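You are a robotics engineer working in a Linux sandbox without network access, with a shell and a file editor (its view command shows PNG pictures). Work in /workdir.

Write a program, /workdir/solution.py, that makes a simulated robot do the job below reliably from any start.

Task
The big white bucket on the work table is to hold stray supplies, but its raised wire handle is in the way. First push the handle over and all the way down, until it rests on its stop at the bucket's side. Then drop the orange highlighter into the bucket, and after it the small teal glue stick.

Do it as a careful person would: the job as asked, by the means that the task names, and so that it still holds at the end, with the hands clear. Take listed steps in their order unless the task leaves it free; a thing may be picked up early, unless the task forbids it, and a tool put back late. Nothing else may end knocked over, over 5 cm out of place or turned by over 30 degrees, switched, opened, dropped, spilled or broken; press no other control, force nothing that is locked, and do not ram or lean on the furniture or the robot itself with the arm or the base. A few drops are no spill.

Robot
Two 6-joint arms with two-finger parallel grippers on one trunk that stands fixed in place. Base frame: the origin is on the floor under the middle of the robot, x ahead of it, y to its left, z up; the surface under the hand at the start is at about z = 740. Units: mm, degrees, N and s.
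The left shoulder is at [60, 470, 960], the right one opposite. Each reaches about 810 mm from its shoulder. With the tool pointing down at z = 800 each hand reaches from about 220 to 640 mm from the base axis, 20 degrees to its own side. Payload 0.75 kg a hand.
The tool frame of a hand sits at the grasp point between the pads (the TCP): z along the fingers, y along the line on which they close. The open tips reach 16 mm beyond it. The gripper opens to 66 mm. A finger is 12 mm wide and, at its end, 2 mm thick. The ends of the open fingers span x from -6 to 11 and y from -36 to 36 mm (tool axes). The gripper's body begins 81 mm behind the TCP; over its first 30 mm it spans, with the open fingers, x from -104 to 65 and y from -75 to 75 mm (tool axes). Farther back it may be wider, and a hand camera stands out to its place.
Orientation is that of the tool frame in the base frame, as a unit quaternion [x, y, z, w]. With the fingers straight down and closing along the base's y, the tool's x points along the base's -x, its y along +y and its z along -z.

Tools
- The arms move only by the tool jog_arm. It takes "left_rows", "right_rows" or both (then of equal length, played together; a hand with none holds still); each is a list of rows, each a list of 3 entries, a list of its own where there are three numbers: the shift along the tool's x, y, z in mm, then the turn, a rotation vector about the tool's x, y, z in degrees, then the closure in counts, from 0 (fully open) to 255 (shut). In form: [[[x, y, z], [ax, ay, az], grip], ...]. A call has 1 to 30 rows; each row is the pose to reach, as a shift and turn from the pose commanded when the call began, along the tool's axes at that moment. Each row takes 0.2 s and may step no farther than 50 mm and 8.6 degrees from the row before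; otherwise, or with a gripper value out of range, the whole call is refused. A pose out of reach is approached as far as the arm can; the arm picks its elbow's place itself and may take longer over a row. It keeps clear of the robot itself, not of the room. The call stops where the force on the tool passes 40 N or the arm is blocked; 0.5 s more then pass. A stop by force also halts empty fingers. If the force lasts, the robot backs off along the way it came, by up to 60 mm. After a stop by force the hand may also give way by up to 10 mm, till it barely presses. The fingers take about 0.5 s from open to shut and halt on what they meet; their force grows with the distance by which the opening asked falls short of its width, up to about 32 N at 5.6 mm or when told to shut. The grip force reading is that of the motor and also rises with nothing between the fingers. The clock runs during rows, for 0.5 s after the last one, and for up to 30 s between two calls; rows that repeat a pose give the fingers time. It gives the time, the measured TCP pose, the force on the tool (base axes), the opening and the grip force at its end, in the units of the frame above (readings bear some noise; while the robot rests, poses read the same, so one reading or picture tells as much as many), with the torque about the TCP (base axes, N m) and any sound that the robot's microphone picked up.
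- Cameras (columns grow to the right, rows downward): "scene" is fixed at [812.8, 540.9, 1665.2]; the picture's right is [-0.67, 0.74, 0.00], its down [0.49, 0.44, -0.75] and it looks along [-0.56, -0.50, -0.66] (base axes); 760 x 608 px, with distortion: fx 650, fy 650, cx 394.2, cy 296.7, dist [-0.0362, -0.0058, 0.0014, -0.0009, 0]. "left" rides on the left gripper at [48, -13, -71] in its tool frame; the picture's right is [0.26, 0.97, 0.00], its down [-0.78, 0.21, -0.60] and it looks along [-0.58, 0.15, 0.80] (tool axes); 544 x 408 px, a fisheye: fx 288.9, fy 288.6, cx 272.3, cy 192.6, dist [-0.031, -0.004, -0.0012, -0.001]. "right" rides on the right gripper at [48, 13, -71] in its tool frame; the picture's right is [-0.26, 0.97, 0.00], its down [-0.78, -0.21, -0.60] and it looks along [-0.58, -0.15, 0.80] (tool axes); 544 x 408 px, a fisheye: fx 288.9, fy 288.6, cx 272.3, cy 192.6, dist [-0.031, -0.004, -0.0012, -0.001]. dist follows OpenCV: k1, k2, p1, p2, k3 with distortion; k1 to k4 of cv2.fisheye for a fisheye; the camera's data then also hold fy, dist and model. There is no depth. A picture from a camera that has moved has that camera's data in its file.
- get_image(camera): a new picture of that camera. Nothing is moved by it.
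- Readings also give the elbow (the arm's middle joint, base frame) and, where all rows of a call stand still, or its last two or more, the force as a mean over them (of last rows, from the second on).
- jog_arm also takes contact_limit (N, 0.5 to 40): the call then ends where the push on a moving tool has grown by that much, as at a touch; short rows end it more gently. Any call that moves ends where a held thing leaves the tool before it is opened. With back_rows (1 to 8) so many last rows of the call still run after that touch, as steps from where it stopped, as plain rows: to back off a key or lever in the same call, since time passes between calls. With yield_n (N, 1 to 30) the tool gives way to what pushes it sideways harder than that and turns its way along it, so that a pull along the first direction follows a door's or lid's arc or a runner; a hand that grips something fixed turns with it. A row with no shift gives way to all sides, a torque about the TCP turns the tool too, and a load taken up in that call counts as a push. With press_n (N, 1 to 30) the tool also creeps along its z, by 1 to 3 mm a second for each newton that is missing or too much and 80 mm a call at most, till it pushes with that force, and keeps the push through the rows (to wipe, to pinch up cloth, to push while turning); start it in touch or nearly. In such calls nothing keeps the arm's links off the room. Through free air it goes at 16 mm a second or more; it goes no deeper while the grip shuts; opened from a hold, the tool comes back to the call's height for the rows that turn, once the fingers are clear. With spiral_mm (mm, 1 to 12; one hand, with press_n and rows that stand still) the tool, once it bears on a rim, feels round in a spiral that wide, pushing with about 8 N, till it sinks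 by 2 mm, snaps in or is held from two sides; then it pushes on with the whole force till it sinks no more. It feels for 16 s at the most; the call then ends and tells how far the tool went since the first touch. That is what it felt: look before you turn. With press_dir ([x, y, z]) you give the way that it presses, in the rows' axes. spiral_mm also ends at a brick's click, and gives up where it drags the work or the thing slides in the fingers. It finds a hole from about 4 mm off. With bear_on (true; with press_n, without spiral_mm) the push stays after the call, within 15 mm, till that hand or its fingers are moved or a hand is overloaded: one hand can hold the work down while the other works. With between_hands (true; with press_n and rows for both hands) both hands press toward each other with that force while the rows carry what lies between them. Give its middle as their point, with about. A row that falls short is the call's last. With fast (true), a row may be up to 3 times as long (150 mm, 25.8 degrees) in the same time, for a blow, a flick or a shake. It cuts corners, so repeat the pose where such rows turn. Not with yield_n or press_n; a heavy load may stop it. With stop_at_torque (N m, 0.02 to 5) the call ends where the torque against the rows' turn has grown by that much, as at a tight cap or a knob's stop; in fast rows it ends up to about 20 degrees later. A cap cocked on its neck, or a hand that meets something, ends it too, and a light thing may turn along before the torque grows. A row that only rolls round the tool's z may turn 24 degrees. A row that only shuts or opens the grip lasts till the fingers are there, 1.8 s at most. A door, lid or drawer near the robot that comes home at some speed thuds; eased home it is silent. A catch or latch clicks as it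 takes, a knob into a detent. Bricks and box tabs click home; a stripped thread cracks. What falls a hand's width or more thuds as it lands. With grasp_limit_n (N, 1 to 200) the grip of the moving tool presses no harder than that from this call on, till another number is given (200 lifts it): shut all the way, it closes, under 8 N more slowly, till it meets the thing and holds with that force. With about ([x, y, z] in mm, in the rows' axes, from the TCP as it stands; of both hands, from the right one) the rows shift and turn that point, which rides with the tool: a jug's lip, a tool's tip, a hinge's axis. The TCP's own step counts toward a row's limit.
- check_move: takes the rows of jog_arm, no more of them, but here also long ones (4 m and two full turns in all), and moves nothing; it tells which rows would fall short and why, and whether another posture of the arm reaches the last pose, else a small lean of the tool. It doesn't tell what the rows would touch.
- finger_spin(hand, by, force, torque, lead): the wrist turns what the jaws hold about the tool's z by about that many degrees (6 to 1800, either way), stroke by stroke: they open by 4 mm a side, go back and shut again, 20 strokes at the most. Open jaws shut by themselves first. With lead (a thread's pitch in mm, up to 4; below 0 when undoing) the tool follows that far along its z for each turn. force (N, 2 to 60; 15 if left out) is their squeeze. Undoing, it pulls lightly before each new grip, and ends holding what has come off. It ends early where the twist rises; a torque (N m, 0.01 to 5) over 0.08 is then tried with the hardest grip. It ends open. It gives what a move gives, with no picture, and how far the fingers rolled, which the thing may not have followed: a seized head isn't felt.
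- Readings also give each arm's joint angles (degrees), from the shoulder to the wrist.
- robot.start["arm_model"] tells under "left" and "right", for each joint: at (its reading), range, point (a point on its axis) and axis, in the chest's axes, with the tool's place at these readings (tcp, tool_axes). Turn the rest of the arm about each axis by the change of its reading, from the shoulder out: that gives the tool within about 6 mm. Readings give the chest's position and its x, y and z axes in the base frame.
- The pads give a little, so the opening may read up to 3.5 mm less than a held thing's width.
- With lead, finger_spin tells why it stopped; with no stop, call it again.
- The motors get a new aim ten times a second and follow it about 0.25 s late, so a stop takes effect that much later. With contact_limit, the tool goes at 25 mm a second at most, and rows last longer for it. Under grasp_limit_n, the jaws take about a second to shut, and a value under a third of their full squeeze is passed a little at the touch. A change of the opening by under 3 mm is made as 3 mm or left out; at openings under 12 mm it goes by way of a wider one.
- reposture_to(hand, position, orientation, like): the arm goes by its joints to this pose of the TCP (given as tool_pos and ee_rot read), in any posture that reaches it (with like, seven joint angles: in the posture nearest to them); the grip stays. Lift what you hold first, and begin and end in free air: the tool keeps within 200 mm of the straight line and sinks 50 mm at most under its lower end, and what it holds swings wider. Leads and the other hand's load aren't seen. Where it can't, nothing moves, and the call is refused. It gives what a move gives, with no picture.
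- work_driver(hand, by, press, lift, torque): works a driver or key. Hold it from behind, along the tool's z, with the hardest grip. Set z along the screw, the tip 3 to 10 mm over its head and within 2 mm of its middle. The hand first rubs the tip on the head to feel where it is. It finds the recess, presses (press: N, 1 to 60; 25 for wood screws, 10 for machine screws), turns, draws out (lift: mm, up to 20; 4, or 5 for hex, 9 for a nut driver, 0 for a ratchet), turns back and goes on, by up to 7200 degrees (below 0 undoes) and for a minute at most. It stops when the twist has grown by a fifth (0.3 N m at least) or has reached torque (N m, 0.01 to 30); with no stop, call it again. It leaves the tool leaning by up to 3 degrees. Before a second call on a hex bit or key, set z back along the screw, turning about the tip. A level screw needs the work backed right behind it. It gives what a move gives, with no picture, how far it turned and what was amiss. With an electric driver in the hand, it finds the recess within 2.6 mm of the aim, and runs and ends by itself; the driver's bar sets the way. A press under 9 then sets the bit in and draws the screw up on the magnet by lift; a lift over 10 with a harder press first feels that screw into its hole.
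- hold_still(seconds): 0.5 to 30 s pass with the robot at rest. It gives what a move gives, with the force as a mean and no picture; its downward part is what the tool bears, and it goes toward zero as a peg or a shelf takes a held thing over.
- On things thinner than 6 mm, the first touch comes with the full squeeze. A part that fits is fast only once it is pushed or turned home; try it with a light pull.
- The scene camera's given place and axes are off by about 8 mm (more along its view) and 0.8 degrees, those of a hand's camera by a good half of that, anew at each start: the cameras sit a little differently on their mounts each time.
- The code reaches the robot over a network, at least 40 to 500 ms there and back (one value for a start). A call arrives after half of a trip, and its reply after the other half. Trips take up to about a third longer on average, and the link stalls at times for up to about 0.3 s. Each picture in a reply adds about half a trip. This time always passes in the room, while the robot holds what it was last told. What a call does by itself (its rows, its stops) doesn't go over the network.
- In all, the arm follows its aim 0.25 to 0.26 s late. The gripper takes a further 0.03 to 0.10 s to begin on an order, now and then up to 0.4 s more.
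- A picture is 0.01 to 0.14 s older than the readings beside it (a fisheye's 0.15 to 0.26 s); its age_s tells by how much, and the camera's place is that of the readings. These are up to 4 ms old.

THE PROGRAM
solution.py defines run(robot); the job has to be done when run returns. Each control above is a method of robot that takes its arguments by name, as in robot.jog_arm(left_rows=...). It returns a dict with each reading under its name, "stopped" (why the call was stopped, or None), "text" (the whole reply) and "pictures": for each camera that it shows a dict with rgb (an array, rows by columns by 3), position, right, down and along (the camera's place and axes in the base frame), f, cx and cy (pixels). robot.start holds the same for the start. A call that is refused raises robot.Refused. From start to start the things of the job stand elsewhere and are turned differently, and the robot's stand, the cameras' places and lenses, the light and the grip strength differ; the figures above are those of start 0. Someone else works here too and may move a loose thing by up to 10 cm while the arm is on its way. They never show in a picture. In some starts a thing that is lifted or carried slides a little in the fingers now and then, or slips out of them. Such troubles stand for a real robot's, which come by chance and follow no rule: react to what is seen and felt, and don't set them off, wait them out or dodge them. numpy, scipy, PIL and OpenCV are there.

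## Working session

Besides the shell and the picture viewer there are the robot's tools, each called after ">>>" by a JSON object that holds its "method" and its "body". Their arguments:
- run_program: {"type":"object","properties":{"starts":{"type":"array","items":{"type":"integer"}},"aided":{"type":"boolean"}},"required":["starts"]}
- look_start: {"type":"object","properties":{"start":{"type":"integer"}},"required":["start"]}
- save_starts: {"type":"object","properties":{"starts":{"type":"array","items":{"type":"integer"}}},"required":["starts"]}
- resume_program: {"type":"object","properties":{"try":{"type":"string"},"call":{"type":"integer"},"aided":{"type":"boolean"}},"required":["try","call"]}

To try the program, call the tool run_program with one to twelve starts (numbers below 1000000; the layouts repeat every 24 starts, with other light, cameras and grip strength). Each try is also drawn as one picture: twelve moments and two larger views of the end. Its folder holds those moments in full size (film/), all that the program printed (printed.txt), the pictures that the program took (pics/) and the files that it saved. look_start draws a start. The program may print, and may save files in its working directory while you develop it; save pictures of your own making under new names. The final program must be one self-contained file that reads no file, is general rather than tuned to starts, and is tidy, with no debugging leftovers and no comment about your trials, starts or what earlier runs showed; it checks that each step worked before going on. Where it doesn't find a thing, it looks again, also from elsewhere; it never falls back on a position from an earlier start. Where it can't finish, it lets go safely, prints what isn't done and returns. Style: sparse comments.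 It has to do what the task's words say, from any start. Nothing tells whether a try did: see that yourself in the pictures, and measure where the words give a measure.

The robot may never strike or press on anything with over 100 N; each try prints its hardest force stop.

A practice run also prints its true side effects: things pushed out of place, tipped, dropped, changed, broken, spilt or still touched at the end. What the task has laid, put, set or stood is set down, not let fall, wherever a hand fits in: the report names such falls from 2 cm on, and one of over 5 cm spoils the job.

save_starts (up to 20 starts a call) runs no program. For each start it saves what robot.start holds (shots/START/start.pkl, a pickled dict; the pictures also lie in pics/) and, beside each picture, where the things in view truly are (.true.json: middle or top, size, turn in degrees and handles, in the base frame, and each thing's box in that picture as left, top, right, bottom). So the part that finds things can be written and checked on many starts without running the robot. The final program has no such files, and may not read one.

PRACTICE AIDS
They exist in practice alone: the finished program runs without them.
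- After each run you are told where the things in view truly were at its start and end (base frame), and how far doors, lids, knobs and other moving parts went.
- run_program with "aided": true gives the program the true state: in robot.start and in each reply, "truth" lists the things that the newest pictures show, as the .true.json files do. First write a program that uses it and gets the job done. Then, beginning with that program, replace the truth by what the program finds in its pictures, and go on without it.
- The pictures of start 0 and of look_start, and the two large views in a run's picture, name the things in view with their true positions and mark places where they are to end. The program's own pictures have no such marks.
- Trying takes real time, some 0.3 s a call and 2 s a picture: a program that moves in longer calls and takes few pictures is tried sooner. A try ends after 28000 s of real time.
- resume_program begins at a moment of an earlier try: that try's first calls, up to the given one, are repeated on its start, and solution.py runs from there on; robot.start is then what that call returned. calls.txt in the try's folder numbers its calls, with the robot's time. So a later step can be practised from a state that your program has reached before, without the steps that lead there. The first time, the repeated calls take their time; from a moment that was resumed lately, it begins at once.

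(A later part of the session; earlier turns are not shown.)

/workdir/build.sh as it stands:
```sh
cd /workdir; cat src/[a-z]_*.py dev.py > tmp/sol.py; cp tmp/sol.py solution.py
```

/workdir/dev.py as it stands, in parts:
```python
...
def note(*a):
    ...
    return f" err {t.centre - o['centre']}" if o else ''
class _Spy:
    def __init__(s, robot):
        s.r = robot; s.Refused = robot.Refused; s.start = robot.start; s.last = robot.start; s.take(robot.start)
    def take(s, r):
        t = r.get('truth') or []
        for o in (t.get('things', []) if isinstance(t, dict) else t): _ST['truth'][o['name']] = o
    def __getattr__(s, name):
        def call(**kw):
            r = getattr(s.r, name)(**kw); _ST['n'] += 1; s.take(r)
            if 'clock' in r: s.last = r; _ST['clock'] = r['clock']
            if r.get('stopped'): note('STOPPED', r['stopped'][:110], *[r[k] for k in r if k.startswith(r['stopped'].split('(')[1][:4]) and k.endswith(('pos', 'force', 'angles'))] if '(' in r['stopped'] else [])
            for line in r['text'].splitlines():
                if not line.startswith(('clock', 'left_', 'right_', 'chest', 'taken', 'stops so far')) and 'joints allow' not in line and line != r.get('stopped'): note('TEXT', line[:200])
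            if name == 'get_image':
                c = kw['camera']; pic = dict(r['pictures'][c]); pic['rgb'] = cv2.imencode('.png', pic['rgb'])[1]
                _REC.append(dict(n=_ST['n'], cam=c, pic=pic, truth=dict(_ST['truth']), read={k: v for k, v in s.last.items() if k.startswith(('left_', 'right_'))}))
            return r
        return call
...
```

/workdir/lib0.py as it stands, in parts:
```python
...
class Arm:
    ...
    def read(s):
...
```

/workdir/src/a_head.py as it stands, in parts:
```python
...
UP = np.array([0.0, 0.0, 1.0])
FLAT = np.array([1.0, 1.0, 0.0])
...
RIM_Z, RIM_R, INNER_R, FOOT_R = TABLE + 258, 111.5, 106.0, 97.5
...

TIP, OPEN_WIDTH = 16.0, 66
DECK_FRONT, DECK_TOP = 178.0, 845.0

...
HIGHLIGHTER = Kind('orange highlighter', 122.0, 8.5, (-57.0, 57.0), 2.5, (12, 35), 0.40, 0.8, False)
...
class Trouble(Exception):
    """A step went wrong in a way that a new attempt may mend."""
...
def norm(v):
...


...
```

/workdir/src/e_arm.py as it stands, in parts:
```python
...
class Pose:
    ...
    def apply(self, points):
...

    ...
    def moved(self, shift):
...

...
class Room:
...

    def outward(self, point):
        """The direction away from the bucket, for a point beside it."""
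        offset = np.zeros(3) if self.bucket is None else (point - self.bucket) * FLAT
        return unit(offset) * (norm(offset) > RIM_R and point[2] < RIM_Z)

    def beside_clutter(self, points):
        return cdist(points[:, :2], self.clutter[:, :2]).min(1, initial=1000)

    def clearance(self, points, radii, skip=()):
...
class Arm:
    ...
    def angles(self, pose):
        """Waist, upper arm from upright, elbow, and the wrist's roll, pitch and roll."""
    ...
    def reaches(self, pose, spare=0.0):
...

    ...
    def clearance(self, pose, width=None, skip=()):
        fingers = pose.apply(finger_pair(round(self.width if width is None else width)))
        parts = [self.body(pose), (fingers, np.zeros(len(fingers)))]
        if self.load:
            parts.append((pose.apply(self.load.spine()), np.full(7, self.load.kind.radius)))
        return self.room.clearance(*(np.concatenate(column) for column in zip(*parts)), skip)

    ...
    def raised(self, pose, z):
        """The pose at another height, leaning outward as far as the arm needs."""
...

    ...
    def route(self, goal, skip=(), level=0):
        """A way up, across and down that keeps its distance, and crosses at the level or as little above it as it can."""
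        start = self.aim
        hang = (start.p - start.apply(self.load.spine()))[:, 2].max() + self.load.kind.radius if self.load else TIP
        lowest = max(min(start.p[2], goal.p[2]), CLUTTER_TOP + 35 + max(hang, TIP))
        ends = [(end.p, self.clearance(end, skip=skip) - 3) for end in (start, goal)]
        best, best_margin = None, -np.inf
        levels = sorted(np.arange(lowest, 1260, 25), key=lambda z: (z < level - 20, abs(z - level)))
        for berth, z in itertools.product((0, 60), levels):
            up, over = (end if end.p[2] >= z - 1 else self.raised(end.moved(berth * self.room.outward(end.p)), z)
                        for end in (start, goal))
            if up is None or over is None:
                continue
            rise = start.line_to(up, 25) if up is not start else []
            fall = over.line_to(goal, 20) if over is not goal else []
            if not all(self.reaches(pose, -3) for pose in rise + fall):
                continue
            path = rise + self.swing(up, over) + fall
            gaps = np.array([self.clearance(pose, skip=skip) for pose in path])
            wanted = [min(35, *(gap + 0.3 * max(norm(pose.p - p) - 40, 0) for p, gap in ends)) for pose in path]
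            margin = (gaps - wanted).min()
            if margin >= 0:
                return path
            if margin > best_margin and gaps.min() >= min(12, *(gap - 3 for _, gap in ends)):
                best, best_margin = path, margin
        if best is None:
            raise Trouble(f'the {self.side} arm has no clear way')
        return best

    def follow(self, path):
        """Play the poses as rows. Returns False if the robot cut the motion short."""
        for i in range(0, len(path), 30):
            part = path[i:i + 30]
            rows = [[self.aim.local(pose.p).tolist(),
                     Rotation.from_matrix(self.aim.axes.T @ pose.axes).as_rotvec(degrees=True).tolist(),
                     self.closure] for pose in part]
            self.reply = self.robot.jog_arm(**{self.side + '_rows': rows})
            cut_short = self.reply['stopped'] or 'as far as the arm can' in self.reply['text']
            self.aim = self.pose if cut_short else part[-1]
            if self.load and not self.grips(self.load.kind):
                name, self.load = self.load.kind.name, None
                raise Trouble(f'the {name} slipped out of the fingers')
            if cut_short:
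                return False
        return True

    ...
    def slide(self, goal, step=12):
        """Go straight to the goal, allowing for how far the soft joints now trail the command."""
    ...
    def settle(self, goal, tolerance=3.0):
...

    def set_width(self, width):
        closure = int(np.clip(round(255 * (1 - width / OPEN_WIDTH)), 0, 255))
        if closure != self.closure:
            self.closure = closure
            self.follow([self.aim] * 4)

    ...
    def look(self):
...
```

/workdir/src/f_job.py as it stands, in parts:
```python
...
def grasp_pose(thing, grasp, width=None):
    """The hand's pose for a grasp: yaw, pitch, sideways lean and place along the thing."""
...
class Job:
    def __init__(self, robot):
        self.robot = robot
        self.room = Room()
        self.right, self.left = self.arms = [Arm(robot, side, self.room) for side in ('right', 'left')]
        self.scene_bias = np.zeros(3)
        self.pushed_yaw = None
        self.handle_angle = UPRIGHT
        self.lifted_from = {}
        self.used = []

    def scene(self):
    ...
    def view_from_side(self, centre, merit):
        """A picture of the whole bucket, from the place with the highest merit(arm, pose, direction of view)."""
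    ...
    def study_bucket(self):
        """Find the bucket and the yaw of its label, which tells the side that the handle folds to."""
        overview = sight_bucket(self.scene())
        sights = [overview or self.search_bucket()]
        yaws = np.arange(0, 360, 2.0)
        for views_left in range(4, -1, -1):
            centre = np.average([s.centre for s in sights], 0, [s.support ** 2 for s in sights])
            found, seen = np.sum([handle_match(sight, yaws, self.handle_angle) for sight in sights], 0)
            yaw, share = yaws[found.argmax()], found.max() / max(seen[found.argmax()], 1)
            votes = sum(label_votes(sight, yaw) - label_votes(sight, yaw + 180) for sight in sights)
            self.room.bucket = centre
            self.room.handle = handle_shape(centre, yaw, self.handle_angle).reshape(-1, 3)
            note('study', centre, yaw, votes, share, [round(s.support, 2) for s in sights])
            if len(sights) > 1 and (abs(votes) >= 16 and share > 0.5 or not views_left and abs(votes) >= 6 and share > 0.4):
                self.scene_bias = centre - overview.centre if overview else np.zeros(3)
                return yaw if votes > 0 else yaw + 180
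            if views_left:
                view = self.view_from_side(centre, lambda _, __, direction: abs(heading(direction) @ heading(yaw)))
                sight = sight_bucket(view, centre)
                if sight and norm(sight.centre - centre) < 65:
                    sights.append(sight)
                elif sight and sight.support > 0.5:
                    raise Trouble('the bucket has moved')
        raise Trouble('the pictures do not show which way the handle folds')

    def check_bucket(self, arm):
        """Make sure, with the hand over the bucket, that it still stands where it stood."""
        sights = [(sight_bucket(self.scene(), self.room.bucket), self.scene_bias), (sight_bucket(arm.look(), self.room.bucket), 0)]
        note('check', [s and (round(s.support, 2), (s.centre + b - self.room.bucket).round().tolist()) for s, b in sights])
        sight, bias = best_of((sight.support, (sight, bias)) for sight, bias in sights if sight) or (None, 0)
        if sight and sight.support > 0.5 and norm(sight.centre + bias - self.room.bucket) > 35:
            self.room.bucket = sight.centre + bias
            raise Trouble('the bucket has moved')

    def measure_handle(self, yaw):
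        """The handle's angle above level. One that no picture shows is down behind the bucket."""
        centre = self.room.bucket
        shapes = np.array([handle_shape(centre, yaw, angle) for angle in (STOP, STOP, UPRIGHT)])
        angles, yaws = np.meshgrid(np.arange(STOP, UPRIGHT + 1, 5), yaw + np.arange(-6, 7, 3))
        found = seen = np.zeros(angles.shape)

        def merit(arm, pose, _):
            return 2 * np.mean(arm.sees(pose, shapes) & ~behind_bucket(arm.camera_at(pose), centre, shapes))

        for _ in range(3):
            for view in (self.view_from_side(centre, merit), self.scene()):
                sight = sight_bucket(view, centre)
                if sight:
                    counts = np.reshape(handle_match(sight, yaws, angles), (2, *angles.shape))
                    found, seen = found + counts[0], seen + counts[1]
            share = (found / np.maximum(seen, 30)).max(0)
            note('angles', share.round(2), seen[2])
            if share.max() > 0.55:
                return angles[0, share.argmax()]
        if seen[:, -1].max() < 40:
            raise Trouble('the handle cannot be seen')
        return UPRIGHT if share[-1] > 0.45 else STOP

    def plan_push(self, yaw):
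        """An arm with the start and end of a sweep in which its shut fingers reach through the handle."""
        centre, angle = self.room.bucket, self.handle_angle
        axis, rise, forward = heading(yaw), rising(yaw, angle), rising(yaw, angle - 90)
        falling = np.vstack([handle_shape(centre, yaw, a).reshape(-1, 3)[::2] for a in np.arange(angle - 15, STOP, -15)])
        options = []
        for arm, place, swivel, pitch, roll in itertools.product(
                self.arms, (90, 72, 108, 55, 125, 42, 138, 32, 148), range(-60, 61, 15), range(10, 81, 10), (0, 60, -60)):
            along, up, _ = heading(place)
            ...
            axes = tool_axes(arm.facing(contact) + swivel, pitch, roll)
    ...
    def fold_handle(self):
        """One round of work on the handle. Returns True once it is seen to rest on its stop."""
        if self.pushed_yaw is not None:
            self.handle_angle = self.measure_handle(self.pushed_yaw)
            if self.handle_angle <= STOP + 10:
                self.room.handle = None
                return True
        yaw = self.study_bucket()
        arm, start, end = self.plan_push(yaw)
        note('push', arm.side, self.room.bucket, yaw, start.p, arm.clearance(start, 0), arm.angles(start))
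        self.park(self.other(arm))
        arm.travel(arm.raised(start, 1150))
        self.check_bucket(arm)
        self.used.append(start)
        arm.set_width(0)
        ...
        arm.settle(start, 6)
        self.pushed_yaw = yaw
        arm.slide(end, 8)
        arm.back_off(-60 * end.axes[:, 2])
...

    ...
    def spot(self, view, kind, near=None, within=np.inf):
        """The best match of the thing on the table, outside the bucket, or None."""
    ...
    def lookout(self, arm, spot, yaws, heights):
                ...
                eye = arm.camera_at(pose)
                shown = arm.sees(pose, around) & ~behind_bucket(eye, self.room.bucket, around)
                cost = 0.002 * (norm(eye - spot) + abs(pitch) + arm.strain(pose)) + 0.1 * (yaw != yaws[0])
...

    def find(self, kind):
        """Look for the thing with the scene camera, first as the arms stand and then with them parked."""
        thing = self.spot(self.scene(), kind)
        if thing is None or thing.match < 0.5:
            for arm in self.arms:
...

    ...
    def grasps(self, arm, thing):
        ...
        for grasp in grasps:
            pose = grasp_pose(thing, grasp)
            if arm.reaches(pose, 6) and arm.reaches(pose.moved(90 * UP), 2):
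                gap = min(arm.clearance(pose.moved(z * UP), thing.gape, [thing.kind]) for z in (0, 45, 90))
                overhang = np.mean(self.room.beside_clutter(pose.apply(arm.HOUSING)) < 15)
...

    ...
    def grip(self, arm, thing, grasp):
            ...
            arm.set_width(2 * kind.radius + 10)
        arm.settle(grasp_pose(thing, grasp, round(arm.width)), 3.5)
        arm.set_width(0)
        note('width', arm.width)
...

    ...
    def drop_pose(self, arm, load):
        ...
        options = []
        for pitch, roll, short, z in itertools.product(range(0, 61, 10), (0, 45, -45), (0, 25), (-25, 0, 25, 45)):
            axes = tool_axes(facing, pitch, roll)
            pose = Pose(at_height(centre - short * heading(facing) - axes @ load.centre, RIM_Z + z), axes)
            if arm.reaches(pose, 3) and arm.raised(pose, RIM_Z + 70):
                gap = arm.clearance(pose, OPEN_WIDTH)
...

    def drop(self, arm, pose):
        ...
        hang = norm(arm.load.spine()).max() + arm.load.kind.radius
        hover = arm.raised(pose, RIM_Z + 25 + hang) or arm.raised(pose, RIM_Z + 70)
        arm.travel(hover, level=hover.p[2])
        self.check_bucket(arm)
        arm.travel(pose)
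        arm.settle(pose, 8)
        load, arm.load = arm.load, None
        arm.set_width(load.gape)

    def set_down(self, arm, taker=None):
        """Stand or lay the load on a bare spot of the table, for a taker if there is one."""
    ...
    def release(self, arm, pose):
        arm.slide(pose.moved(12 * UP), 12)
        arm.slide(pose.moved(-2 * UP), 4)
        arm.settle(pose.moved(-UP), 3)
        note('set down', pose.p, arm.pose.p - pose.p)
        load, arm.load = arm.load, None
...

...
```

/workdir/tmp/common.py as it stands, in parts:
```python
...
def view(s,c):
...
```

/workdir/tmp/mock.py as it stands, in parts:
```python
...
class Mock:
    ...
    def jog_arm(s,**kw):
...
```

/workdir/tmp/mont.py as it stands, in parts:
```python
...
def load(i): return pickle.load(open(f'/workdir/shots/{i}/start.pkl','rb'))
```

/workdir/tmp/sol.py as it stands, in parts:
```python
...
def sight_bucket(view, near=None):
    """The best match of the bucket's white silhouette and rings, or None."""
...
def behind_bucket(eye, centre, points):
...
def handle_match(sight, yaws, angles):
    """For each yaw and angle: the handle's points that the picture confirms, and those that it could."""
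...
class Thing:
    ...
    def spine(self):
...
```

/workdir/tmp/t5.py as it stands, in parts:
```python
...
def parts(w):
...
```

View /workdir/tmp/m.png

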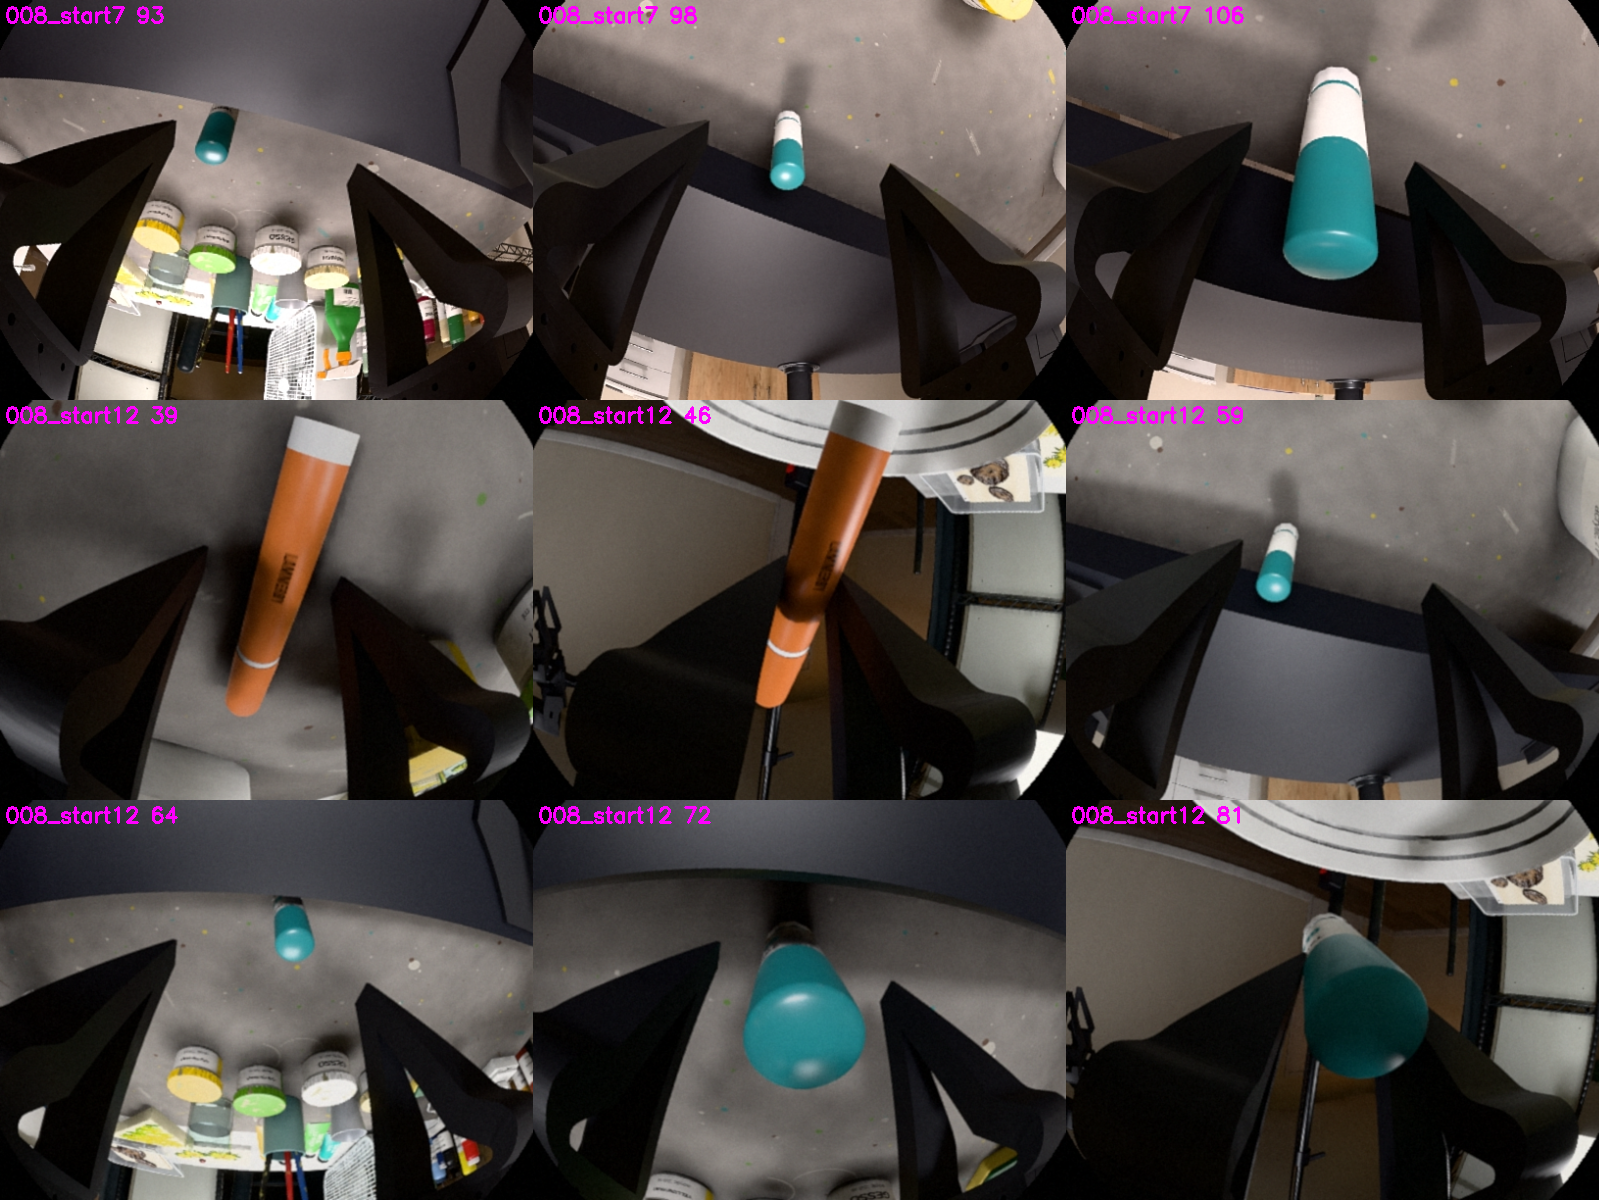

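```bash
cd /workdir && python - <<'E'
def sub(path, pairs):
    s=open(path).read()
    for a,b in pairs:
        assert s.count(a)==1,(path,a,s.count(a))
        s=s.replace(a,b)
    open(path,'w').write(s)
sub('src/a_head.py',[("TIP, OPEN_WIDTH = 16.0, 66\n","TIP, OPEN_WIDTH, SAG = 16.0, 66, 18.0\n")])
sub('src/e_arm.py',[
('''    def beside_clutter(self, points):''','''    def hidden(self, eye, points):
        """Which points the bucket or the robot's deck hides from the eye."""
        ray = points - eye
        at_edge = eye[2] + ray[:, 2] * (DECK_FRONT + 10 - eye[0]) / np.maximum(ray[:, 0], 1e-6)
        return behind_bucket(eye, self.bucket, points) | ((eye[0] < DECK_FRONT) & (at_edge < DECK_TOP))

    def beside_clutter(self, points):'''),
('''            parts.append((pose.apply(self.load.spine()), np.full(7, self.load.kind.radius)))
''','''            spine = pose.apply(self.load.spine())
            parts += [(spine - sag * UP, np.full(len(spine), self.load.kind.radius)) for sag in (0, SAG)]
'''),
('''        levels = sorted(''','''        if start.p[2] > RIM_Z and self.clearance(start) < 60:
            level = max(level, start.p[2] + 25)
        levels = sorted('''),
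('''    def follow(self, path):
''','''    def follow(self, path, **options):
'''),
("self.robot.jog_arm(**{self.side + '_rows': rows})","self.robot.jog_arm(**{self.side + '_rows': rows}, **options)"),
('''    def set_width(self, width):''','''    def touch_down(self):
        """Creep down until the fingers or their load rest lightly on the table."""
        for _ in range(3):
            before = self.pose.p[2]
            if not self.follow([self.aim] * 10, press_n=3, press_dir=(-UP @ self.aim.axes).tolist()):
                break
            sunk = before - self.pose.p[2]
            self.aim = self.aim.moved(-(sunk + 1) * UP)
            if sunk < 6:
                break

    def set_width(self, width):'''),
])
sub('src/b_view.py',[])
s=open('src/f_job.py').read()
a=s.index("    def check_bucket(self, arm):"); b=s.index("    def measure_handle(self, yaw):")
s=s[:a]+'''    def track_bucket(self, *views):
        """Follow the bucket in these pictures. Returns its sights, and whether it has been moved."""
        sights = list(filter(None, (sight_bucket(view, self.room.bucket) for view in views)))
        note('track', [(s.view.fisheye, round(s.support, 2), (s.centre + self.scene_bias * (not s.view.fisheye) - self.room.bucket).round().tolist()) for s in sights])
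        for sight in sorted(sights, key=lambda sight: sight.view.fisheye):
            bias, support, tolerance = (0, 0.55, 45) if sight.view.fisheye else (self.scene_bias, 0.42, 15)
            if sight.support > support:
                shift = sight.centre + bias - self.room.bucket
                if norm(shift) < tolerance:
                    break
                self.room.move_bucket(shift)
                return sights, True
        return sights, False

    def check_bucket(self, arm):
        if self.track_bucket(arm.look(), self.scene())[1]:
            raise Trouble('the bucket has moved')

'''+s[b:]
open('src/f_job.py','w').write(s)
sub('src/e_arm.py',[('''    def outward(self, point):''','''    def move_bucket(self, shift):
        self.bucket = self.bucket + shift
        if self.handle is not None:
            self.handle = self.handle + shift

    def outward(self, point):''')])
sub('src/f_job.py',[
("        self.pushed_yaw = None\n","        self.label_yaw = None\n"),
('''            note('study', centre, yaw, votes, share, [round(s.support, 2) for s in sights])
            if len(sights) > 1 and (abs(votes) >= 16 and share > 0.5 or not views_left and abs(votes) >= 6 and share > 0.4):
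                self.scene_bias = centre - overview.centre if overview else np.zeros(3)
                return yaw if votes > 0 else yaw + 180
''','''            self.scene_bias = centre - overview.centre if overview else self.scene_bias
            note('study', centre, yaw, votes, share, [round(s.support, 2) for s in sights])
            sure = len(sights) > 1 and (abs(votes) >= 16 and share > 0.5 or not views_left and abs(votes) >= 6 and share > 0.4)
            if sure or share > 0.6:
                self.label_yaw = yaw if votes > 0 else yaw + 180
            if sure:
                return
'''),
('''                elif sight and sight.support > 0.5:
                    raise Trouble''','''                elif sight and sight.support > 0.5:
                    self.room.move_bucket(sight.centre - centre)
                    raise Trouble'''),
('''    def measure_handle(self, yaw):
        """The handle's angle above level. One that no picture shows is down behind the bucket."""
        centre = self.room.bucket
''','''    def measure_handle(self):
        """The handle's angle above level. One that no picture shows is down behind the bucket."""
        self.track_bucket(self.scene())
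        centre, yaw = self.room.bucket, self.label_yaw
'''),
('''            for view in (self.view_from_side(centre, merit), self.scene()):
                sight = sight_bucket(view, centre)
                if sight:
                    counts = np.reshape(handle_match(sight, yaws, angles), (2, *angles.shape))
                    found, seen = found + counts[0], seen + counts[1]
''','''            for sight in self.track_bucket(self.view_from_side(self.room.bucket, merit), self.scene())[0]:
                counts = np.reshape(handle_match(sight, yaws, angles), (2, *angles.shape))
                found, seen = found + counts[0], seen + counts[1]
'''),
('''    def plan_push(self, yaw):''','''    def plan_push(self):'''),
('''        centre, angle = self.room.bucket, self.handle_angle
''','''        centre, yaw, angle = self.room.bucket, self.label_yaw, self.handle_angle
'''),
('''        if self.pushed_yaw is not None:
            self.handle_angle = self.measure_handle(self.pushed_yaw)
''','''        if self.label_yaw is not None:
            self.handle_angle = self.measure_handle()
'''),
('''        yaw = self.study_bucket()
        arm, start, end = self.plan_push(yaw)
        note('push', arm.side, self.room.bucket, yaw, start.p,''','''        self.study_bucket()
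        arm, start, end = self.plan_push()
        note('push', arm.side, self.room.bucket, self.label_yaw, start.p,'''),
('''        self.pushed_yaw = yaw
''','''        self.check_bucket(arm)
'''),
("~behind_bucket(eye, self.room.bucket, around)","~self.room.hidden(eye, around)"),
('''        thing = self.spot(self.scene(), kind)
        if thing is None or thing.match < 0.5:''','''        view = self.scene()
        self.track_bucket(view)
        thing = self.spot(view, kind)
        if thing is None or thing.match < 0.5:'''),
('''        pose = grasp_pose(thing, grasp)
        arm.slide(pose, 8)
''','''        hover = 0 if thing.standing else 10 * UP
        pose = grasp_pose(thing, grasp).moved(hover)
        arm.slide(pose, 8)
'''),
('''        arm.settle(grasp_pose(thing, grasp, round(arm.width)), 3.5)
''','''        arm.settle(grasp_pose(thing, grasp, round(arm.width)).moved(hover), 3.5)
        if not thing.standing:
            arm.touch_down()
            note('touch', arm.pose.p - grasp_pose(thing, grasp, round(arm.width)).p, arm.aim.p - arm.pose.p, arm.reply[arm.side + '_contact_force'])
'''),
("(0, 25), (-25, 0, 25, 45)):","(0, 25), (-25, 0, 25, 45, 65)):"),
("            if arm.reaches(pose, 3) and arm.raised(pose, RIM_Z + 70):","            if arm.reaches(pose, 3) and arm.raised(pose, RIM_Z + 90):"),
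('''        hover = arm.raised(pose, RIM_Z + 25 + hang) or arm.raised(pose, RIM_Z + 70)
''','''        hover = arm.raised(pose, RIM_Z + SAG + 25 + hang) or arm.raised(pose, RIM_Z + 90)
'''),
('''        arm.settle(pose, 8)
        load, arm.load = arm.load, None
''','''        arm.settle(pose, 8)
        self.check_bucket(arm)
        note('drop', arm.side, arm.angles(pose), _rel(arm.load.kind), arm.pose.apply(arm.load.centre) - self.room.bucket)
        load, arm.load = arm.load, None
'''),
('''        arm.slide(pose.moved(12 * UP), 12)
        arm.slide(pose.moved(-2 * UP), 4)
        arm.settle(pose.moved(-UP), 3)
''','''        arm.slide(pose.moved(15 * UP), 10)
        arm.touch_down()
'''),
])
s=open('dev.py').read()
s=s.replace("class _Spy:","""def _rel(kind):
    o, b = _ST['truth'].get('highlighter' if kind is HIGHLIGHTER else 'glue stick'), _ST['truth'].get('gesso bucket')
    return (np.array(o['centre']) - np.array(b['centre']) * FLAT) if o and b else None
class _Spy:""")
open('dev.py','w').write(s)
E
sh build.sh && cd tmp && time python t18.py 2>&1 | grep -E "TROUBLE|drop None|^[0-9]+ [0-9]+$|1063" | cut -c1-170 | tail -50
```

```text
0 0 oran [387. 173.] 169 left [349.   0. -10.   0.] score 28 gap 35 look [ 29.  -6. 182.] 1.0 drop None 1.0s
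0 0 teal [385. 270.] S left [-32.   0.   0.   0.] score 35 gap 277 look [-77.  47. 142.] 1.0 drop None 0.6s
0 2 teal [336. 251.] S left [-38.   0.   0.   0.] score 35 gap 186 look [-39.  31. 142.] 1.0 drop None 0.6s
0 4 oran [296. 211.] -79 left [101.   0.   0.   0.] score 32 gap 56 look [ 10. -49. 182.] 1.0 drop None 1.0s
0 5 oran [315. 105.] 127 left [307.   0.   0.   0.] score 35 gap 49 look [-30.  40. 182.] 1.0 drop (array([  -4.,    6., 1063.]), 60) 1.0s
0 5 teal [315. 364.] S left [-23.   0.   0.   0.] score 35 gap 140 look [-46.  19. 142.] 1.0 drop (array([ -12.,   17., 1063.]), 60) 0.7s
0 6 teal [326. 250.] S left [-40.   0.   0.   0.] score 35 gap 168 look [-39.  32. 142.] 1.0 drop (array([ -23.,   40., 1063.]), 60) 0.6s
0 8 teal [450. 203.] S left [-34.   0.   0.   0.] score 35 gap 198 look [-74.  51. 142.] 1.0 drop None 0.6s
0 9 teal [427. 129.] S left [-43.   0.   0.   0.] score 35 gap 275 look [ -7.   7. 142.] 1.0 drop None 0.6s
0 10 teal [388. 218.] S left [-38.   0.   0.   0.] score 35 gap 268 look [-40.  30. 142.] 1.0 drop None 0.6s
0 11 teal [451. 272.] S left [-27.   0.   0.   0.] score 35 gap 280 look [-80.  41. 142.] 1.0 drop None 0.6s
0 13 teal [434. 335.] S left [-20.   0.   0.   0.] score 35 gap 313 look [-47.  17. 142.] 1.0 drop (array([ -24.,   39., 1063.]), 60) 0.6s
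0 14 teal [367. 249.] S left [-36.   0.   0.   0.] score 35 gap 244 look [-73.  53. 142.] 1.0 drop None 0.6s
0 15 teal [381. 247.] S left [-35.   0.   0.   0.] score 35 gap 183 look [-74.  51. 142.] 1.0 drop (array([ -27.,   37., 1063.]), 60) 0.7s
0 17 oran [468. 166.] -49 left [131. -12.   0.   0.] score 29 gap 69 look [  7.  -8. 182.] 1.0 drop (array([  -6.,    6., 1063.]), 60) 0.9s
0 18 teal [485. 182.] S left [-34.   0.   0.   0.] score 35 gap 138 look [-74.  50. 142.] 1.0 drop None 0.7s
0 19 teal [343. 172.] S left [-46.   0.   0.   0.] score 35 gap 164 look [ -7.   7. 142.] 1.0 drop None 0.6s
0 22 teal [256. 251.] S left [-48.   0.   0.   0.] score 35 gap 35 look [ -7.   7. 142.] 1.0 drop (array([  -9.,   18., 1063.]), 60) 0.7s
0 23 oran [243. 156.] 162 left [342. -12.   0.  20.] score 27 gap 34 look [-10.   3. 182.] 1.0 drop (array([  -1.,    2., 1063.]), 60) 1.3s
0 144
real	2m17.488s
user	2m16.858s
sys	0m0.382s
```

```bash
cd /workdir && python - <<'E'
p='src/e_arm.py'; s=open(p).read()
a='''        for _ in range(3):
            before = self.pose.p[2]'''
b='''        for count in range(4):
            before = self.pose.p[2]'''
assert a in s; s=s.replace(a,b)
a='''            self.aim = self.aim.moved(-(sunk + 1) * UP)
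            if sunk < 6:'''
b='''            self.aim = self.aim.moved(-(sunk + 1) * UP)
            note('sunk', sunk)
            if count and sunk < 4:'''
assert a in s; s=s.replace(a,b)
open(p,'w').write(s)
E
sh build.sh; cat > tmp/lg.sh <<'E'
# usage: lg.sh RUN PATTERN
for d in /workdir/runs/$1_start*; do echo "== $(basename $d)"; grep -E "$2" $d/log.txt | cut -c1-${3:-190}; done
E
```

```text
(no output)
```

>>> {"method": "run_program", "body": {"starts": [5,6,9,10,15,16,22,23], "aided": true}}

```text
start 5: the program crashed; ended at 61 s after 30 calls; force stops 0; side effects: none; picture: runs/016_start5/film.png
truly, at the start (base frame, mm): lower bucket bail middle [477.0, -131.0, 1086.0], turned to 120.0 degrees (shut 0.0, open 120.0); highlighter middle [315.0, 105.0, 748.0], turned 127.0 degrees; gesso bucket middle [477.0, -131.0, 869.0], turned -59.0 degrees; glue stick middle [315.0, 364.0, 788.0], turned -61.0 degrees; small spray bottle trigger middle [630.0, 474.0, 920.0], turned to -0.0 degrees (shut 0.0, open 20.0); varnish pot lid middle [495.0, 410.0, 789.0], turned -90.0 degrees; gesso pot lid middle [460.0, 308.0, 789.0], turned -90.0 degrees; sponge middle [485.0, 520.0, 756.0]; varnish pot middle [495.0, 410.0, 766.0], turned -90.0 degrees
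truly, at the end (base frame, mm): lower bucket bail middle [382.0, -188.0, 894.0], turned to -0.0 degrees (shut 0.0, open 120.0); highlighter middle [315.0, 105.0, 748.0], turned 127.0 degrees; gesso bucket middle [477.0, -131.0, 869.0], turned -59.0 degrees; glue stick middle [315.0, 364.0, 788.0], turned -61.0 degrees; small spray bottle trigger middle [630.0, 474.0, 920.0], turned to -0.0 degrees (shut 0.0, open 20.0); varnish pot lid middle [495.0, 410.0, 789.0], turned -90.0 degrees; gesso pot lid middle [460.0, 308.0, 789.0], turned -90.0 degrees; sponge middle [485.0, 520.0, 756.0]
truly, parts that move: lower bucket bail turns from 0 (shut) to 120 (open) degrees: 120 at the start, -0 to 120 on the way, -0 at the end; small spray bottle trigger turns from 0 (shut) to 20 (open) degrees: -0 at the start, -0 to -0 on the way, -0 at the end; softbox switch turns from -9 (shut) to 9 (open) degrees: 9 at the start, 9 to 9 on the way, 9 at the end
Traceback (most recent call last):
  File "solution.py", line 1324, in run
    _run(_Spy(robot))
    ~~~~^^^^^^^^^^^^^
  File "solution.py", line 1276, in run
    while steps and job.attempt(*steps[0][1:]):
                    ~~~~~~~~~~~^^^^^^^^^^^^^^^
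  File "solution.py", line 1255, in attempt
    if step():
       ~~~~^^
  File "solution.py", line 960, in fold_handle
    arm, start, end = self.plan_push()
                      ~~~~~~~~~~~~~~^^
  File "solution.py", line 925, in plan_push
    falling = np.vstack([handle_shape(centre, yaw, a).reshape(-1, 3)[::2] for a in np.arange(angle - 15, STOP, -15)])
ValueError: need at least one array to concatenate

start 6: the program ran to its end; ended at 199 s after 122 calls; force stops 2, the hardest at 40 N; side effects: none; picture: runs/016_start6/film.png
truly, at the start (base frame, mm): lower bucket bail middle [444.0, -203.0, 1086.0], turned to 120.0 degrees (shut 0.0, open 120.0); highlighter middle [377.0, 120.0, 748.0], turned 66.0 degrees; gesso bucket middle [444.0, -203.0, 869.0], turned -124.0 degrees; glue stick middle [326.0, 250.0, 788.0], turned -51.0 degrees; small spray bottle trigger middle [630.0, 424.0, 920.0], turned to -0.0 degrees (shut 0.0, open 20.0)
truly, at the end (base frame, mm): lower bucket bail middle [352.0, -142.0, 894.0], turned to -0.0 degrees (shut 0.0, open 120.0); gesso bucket middle [444.0, -204.0, 869.0], turned -124.0 degrees; glue stick middle [428.0, -237.0, 764.0], turned -135.0 degrees; varnish pot lid middle [495.0, 360.0, 789.0], turned -90.0 degrees; sponge middle [485.0, 470.0, 756.0]; gesso pot lid middle [460.0, 258.0, 789.0], turned -90.0 degrees
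truly, parts that move: lower bucket bail turns from 0 (shut) to 120 (open) degrees: 120 at the start, -0 to 120 on the way, -0 at the end; small spray bottle trigger turns from 0 (shut) to 20 (open) degrees: -0 at the start, -0 to -0 on the way, -0 at the end; softbox switch turns from -9 (shut) to 9 (open) degrees: 9 at the start, 9 to 9 on the way, 9 at the end
Looking again: the orange highlighter slipped out of the fingers
Looking again: the orange highlighter is not where it was seen
Done

start 9: the program ran to its end; ended at 272 s after 137 calls; force stops 0; side effects: none; picture: runs/016_start9/film.png
truly, at the start (base frame, mm): lower bucket bail middle [485.0, -367.0, 1086.0], turned to 120.0 degrees (shut 0.0, open 120.0); highlighter middle [316.0, -105.0, 748.0], turned 106.0 degrees; gesso bucket middle [485.0, -367.0, 869.0], turned 134.0 degrees; glue stick middle [427.0, 129.0, 788.0], turned 54.0 degrees; jar lid middle [580.0, 715.0, 1140.0], turned 0.0 degrees; texture paste jar middle [580.0, 715.0, 1102.0], turned 0.0 degrees
truly, at the end (base frame, mm): lower bucket bail middle [565.0, -290.0, 894.0], turned to -0.0 degrees (shut 0.0, open 120.0); gesso bucket middle [484.0, -367.0, 869.0], turned 134.0 degrees; glue stick middle [444.0, -416.0, 757.0], turned -126.0 degrees
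truly, parts that move: lower bucket bail turns from 0 (shut) to 120 (open) degrees: 120 at the start, -0 to 120 on the way, -0 at the end; softbox switch turns from -9 (shut) to 9 (open) degrees: 9 at the start, 9 to 9 on the way, 9 at the end
Looking again: the orange highlighter is not where it was seen
Looking again: something keeps the fingers from the teal glue stick
Done

start 10: the program ran to its end; ended at 229 s after 111 calls; force stops 0; side effects: none; picture: runs/016_start10/film.png
truly, at the start (base frame, mm): lower bucket bail middle [511.0, -261.0, 1086.0], turned to 120.0 degrees (shut 0.0, open 120.0); highlighter middle [289.0, 48.0, 748.0], turned -8.0 degrees; gesso bucket middle [511.0, -261.0, 869.0], turned 82.0 degrees; glue stick middle [388.0, 218.0, 788.0], turned -170.0 degrees; jar lid middle [530.0, 815.0, 1140.0], turned 0.0 degrees; texture paste jar middle [530.0, 815.0, 1102.0], turned 0.0 degrees; small spray bottle trigger middle [630.0, 374.0, 920.0], turned to -0.0 degrees (shut 0.0, open 20.0)
truly, at the end (base frame, mm): lower bucket bail middle [621.0, -276.0, 894.0], turned to -0.0 degrees (shut 0.0, open 120.0); gesso bucket middle [511.0, -261.0, 869.0], turned 82.0 degrees; glue stick middle [556.0, -282.0, 757.0], turned -14.0 degrees; varnish pot lid middle [495.0, 310.0, 789.0], turned -90.0 degrees
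truly, parts that move: lower bucket bail turns from 0 (shut) to 120 (open) degrees: 120 at the start, -0 to 120 on the way, -0 at the end; small spray bottle trigger turns from 0 (shut) to 20 (open) degrees: -0 at the start, -0 to -0 on the way, -0 at the end; softbox switch turns from -9 (shut) to 9 (open) degrees: 9 at the start, 9 to 9 on the way, 9 at the end
Done

start 15: the program ran to its end; ended at 1124 s after 480 calls; force stops 1, the hardest at 40 N; side effects: none; picture: runs/016_start15/film.png
truly, at the start (base frame, mm): lower bucket bail middle [513.0, -142.0, 1086.0], turned to 120.0 degrees (shut 0.0, open 120.0); highlighter middle [244.0, 135.0, 748.0], turned 142.0 degrees; gesso bucket middle [513.0, -142.0, 869.0], turned -123.0 degrees; glue stick middle [381.0, 247.0, 788.0], turned 121.0 degrees; varnish pot lid middle [545.0, 410.0, 789.0], turned -90.0 degrees; small spray bottle trigger middle [680.0, 474.0, 920.0], turned to -0.0 degrees (shut 0.0, open 20.0)
truly, at the end (base frame, mm): lower bucket bail middle [420.0, -81.0, 894.0], turned to -0.0 degrees (shut 0.0, open 120.0); gesso bucket middle [513.0, -142.0, 869.0], turned -123.0 degrees; varnish pot lid middle [545.0, 410.0, 789.0], turned -90.0 degrees
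truly, parts that move: lower bucket bail turns from 0 (shut) to 120 (open) degrees: 120 at the start, -0 to 120 on the way, -0 at the end; small spray bottle trigger turns from 0 (shut) to 20 (open) degrees: -0 at the start, -0 to -0 on the way, -0 at the end; softbox switch turns from -9 (shut) to 9 (open) degrees: 9 at the start, 9 to 9 on the way, 9 at the end
Looking again: the teal glue stick was not found
Looking again: the teal glue stick was not found
Looking again: the teal glue stick was not found
Looking again: the teal glue stick was not found
Looking again: the teal glue stick was not found
Looking again: the teal glue stick was not found
Looking again: the teal glue stick was not found
Looking again: the teal glue stick was not found
Looking again: the teal glue stick was not found
Looking again: the teal glue stick was not found
Looking again: the teal glue stick was not found
Not done: dropping the glue stick into the bucket

start 16: the program ran to its end; ended at 212 s after 111 calls; force stops 0; side effects: none; picture: runs/016_start16/film.png
truly, at the start (base frame, mm): lower bucket bail middle [567.0, -295.0, 1086.0], turned to 120.0 degrees (shut 0.0, open 120.0); highlighter middle [268.0, 78.0, 748.0], turned 92.0 degrees; gesso bucket middle [567.0, -295.0, 869.0], turned 92.0 degrees; glue stick middle [332.0, 109.0, 788.0], turned -81.0 degrees
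truly, at the end (base frame, mm): lower bucket bail middle [678.0, -292.0, 894.0], turned to -0.0 degrees (shut 0.0, open 120.0); highlighter middle [584.0, -355.0, 752.0], turned 18.0 degrees; gesso bucket middle [567.0, -295.0, 869.0], turned 92.0 degrees; glue stick middle [504.0, -295.0, 757.0], turned 6.0 degrees
truly, parts that move: lower bucket bail turns from 0 (shut) to 120 (open) degrees: 120 at the start, -0 to 120 on the way, -0 at the end; softbox switch turns from -9 (shut) to 9 (open) degrees: 9 at the start, 9 to 9 on the way, 9 at the end
Looking again: the orange highlighter is not where it was seen
Looking again: the teal glue stick is not where it was seen
Done

start 22: the program ran to its end; ended at 181 s after 95 calls; force stops 0; side effects: none; picture: runs/016_start22/film.png
truly, at the start (base frame, mm): lower bucket bail middle [394.0, -181.0, 1086.0], turned to 120.0 degrees (shut 0.0, open 120.0); highlighter middle [217.0, 58.0, 748.0], turned -67.0 degrees; gesso bucket middle [394.0, -181.0, 869.0], turned -78.0 degrees; glue stick middle [256.0, 251.0, 788.0], turned 114.0 degrees; small spray bottle trigger middle [630.0, 424.0, 920.0], turned to -0.0 degrees (shut 0.0, open 20.0)
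truly, at the end (base frame, mm): lower bucket bail middle [303.0, -148.0, 894.0], turned to -0.0 degrees (shut 0.0, open 120.0); highlighter middle [399.0, -152.0, 752.0], turned 99.0 degrees; gesso bucket middle [412.0, -123.0, 869.0], turned -77.0 degrees; glue stick middle [419.0, -78.0, 757.0], turned -90.0 degrees; varnish pot lid middle [495.0, 360.0, 789.0], turned -90.0 degrees; sponge middle [485.0, 470.0, 756.0]
truly, parts that move: lower bucket bail turns from 0 (shut) to 120 (open) degrees: 120 at the start, -0 to 120 on the way, -0 at the end; small spray bottle trigger turns from 0 (shut) to 20 (open) degrees: -0 at the start, -0 to -0 on the way, -0 at the end
Looking again: the bucket has moved
Done

start 23: the program crashed; ended at 109 s after 44 calls; force stops 0; side effects: none; picture: runs/016_start23/film.png
truly, at the start (base frame, mm): lower bucket bail middle [412.0, -155.0, 1086.0], turned to 120.0 degrees (shut 0.0, open 120.0); highlighter middle [243.0, 156.0, 748.0], turned 162.0 degrees; gesso bucket middle [412.0, -155.0, 869.0], turned -46.0 degrees; glue stick middle [275.0, 266.0, 788.0], turned -153.0 degrees; small spray bottle trigger middle [630.0, 424.0, 920.0], turned to -0.0 degrees (shut 0.0, open 20.0)
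truly, at the end (base frame, mm): lower bucket bail middle [332.0, -232.0, 894.0], turned to -0.0 degrees (shut 0.0, open 120.0); highlighter middle [243.0, 156.0, 748.0], turned 162.0 degrees; gesso bucket middle [412.0, -155.0, 869.0], turned -46.0 degrees; glue stick middle [275.0, 266.0, 788.0], turned -153.0 degrees; yellow paint pot lid middle [465.0, 70.0, 789.0], turned -90.0 degrees; green paint pot lid middle [500.0, 162.0, 789.0], turned -90.0 degrees; gesso pot lid middle [460.0, 258.0, 789.0], turned -90.0 degrees; yellow paint pot middle [465.0, 70.0, 766.0], turned -90.0 degrees; small brush middle [590.0, 183.0, 855.0], turned -10.0 degrees; wide brush middle [574.0, 228.0, 855.0], turned -130.0 degrees
truly, parts that move: lower bucket bail turns from 0 (shut) to 120 (open) degrees: 120 at the start, -0 to 120 on the way, -0 at the end; small spray bottle trigger turns from 0 (shut) to 20 (open) degrees: -0 at the start, -0 to -0 on the way, -0 at the end
Traceback (most recent call last):
  File "solution.py", line 1324, in run
    _run(_Spy(robot))
    ~~~~^^^^^^^^^^^^^
  File "solution.py", line 1276, in run
    while steps and job.attempt(*steps[0][1:]):
                    ~~~~~~~~~~~^^^^^^^^^^^^^^^
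  File "solution.py", line 1255, in attempt
    if step():
       ~~~~^^
  File "solution.py", line 960, in fold_handle
    arm, start, end = self.plan_push()
                      ~~~~~~~~~~~~~~^^
  File "solution.py", line 925, in plan_push
    falling = np.vstack([handle_shape(centre, yaw, a).reshape(-1, 3)[::2] for a in np.arange(angle - 15, STOP, -15)])
ValueError: need at least one array to concatenate
```

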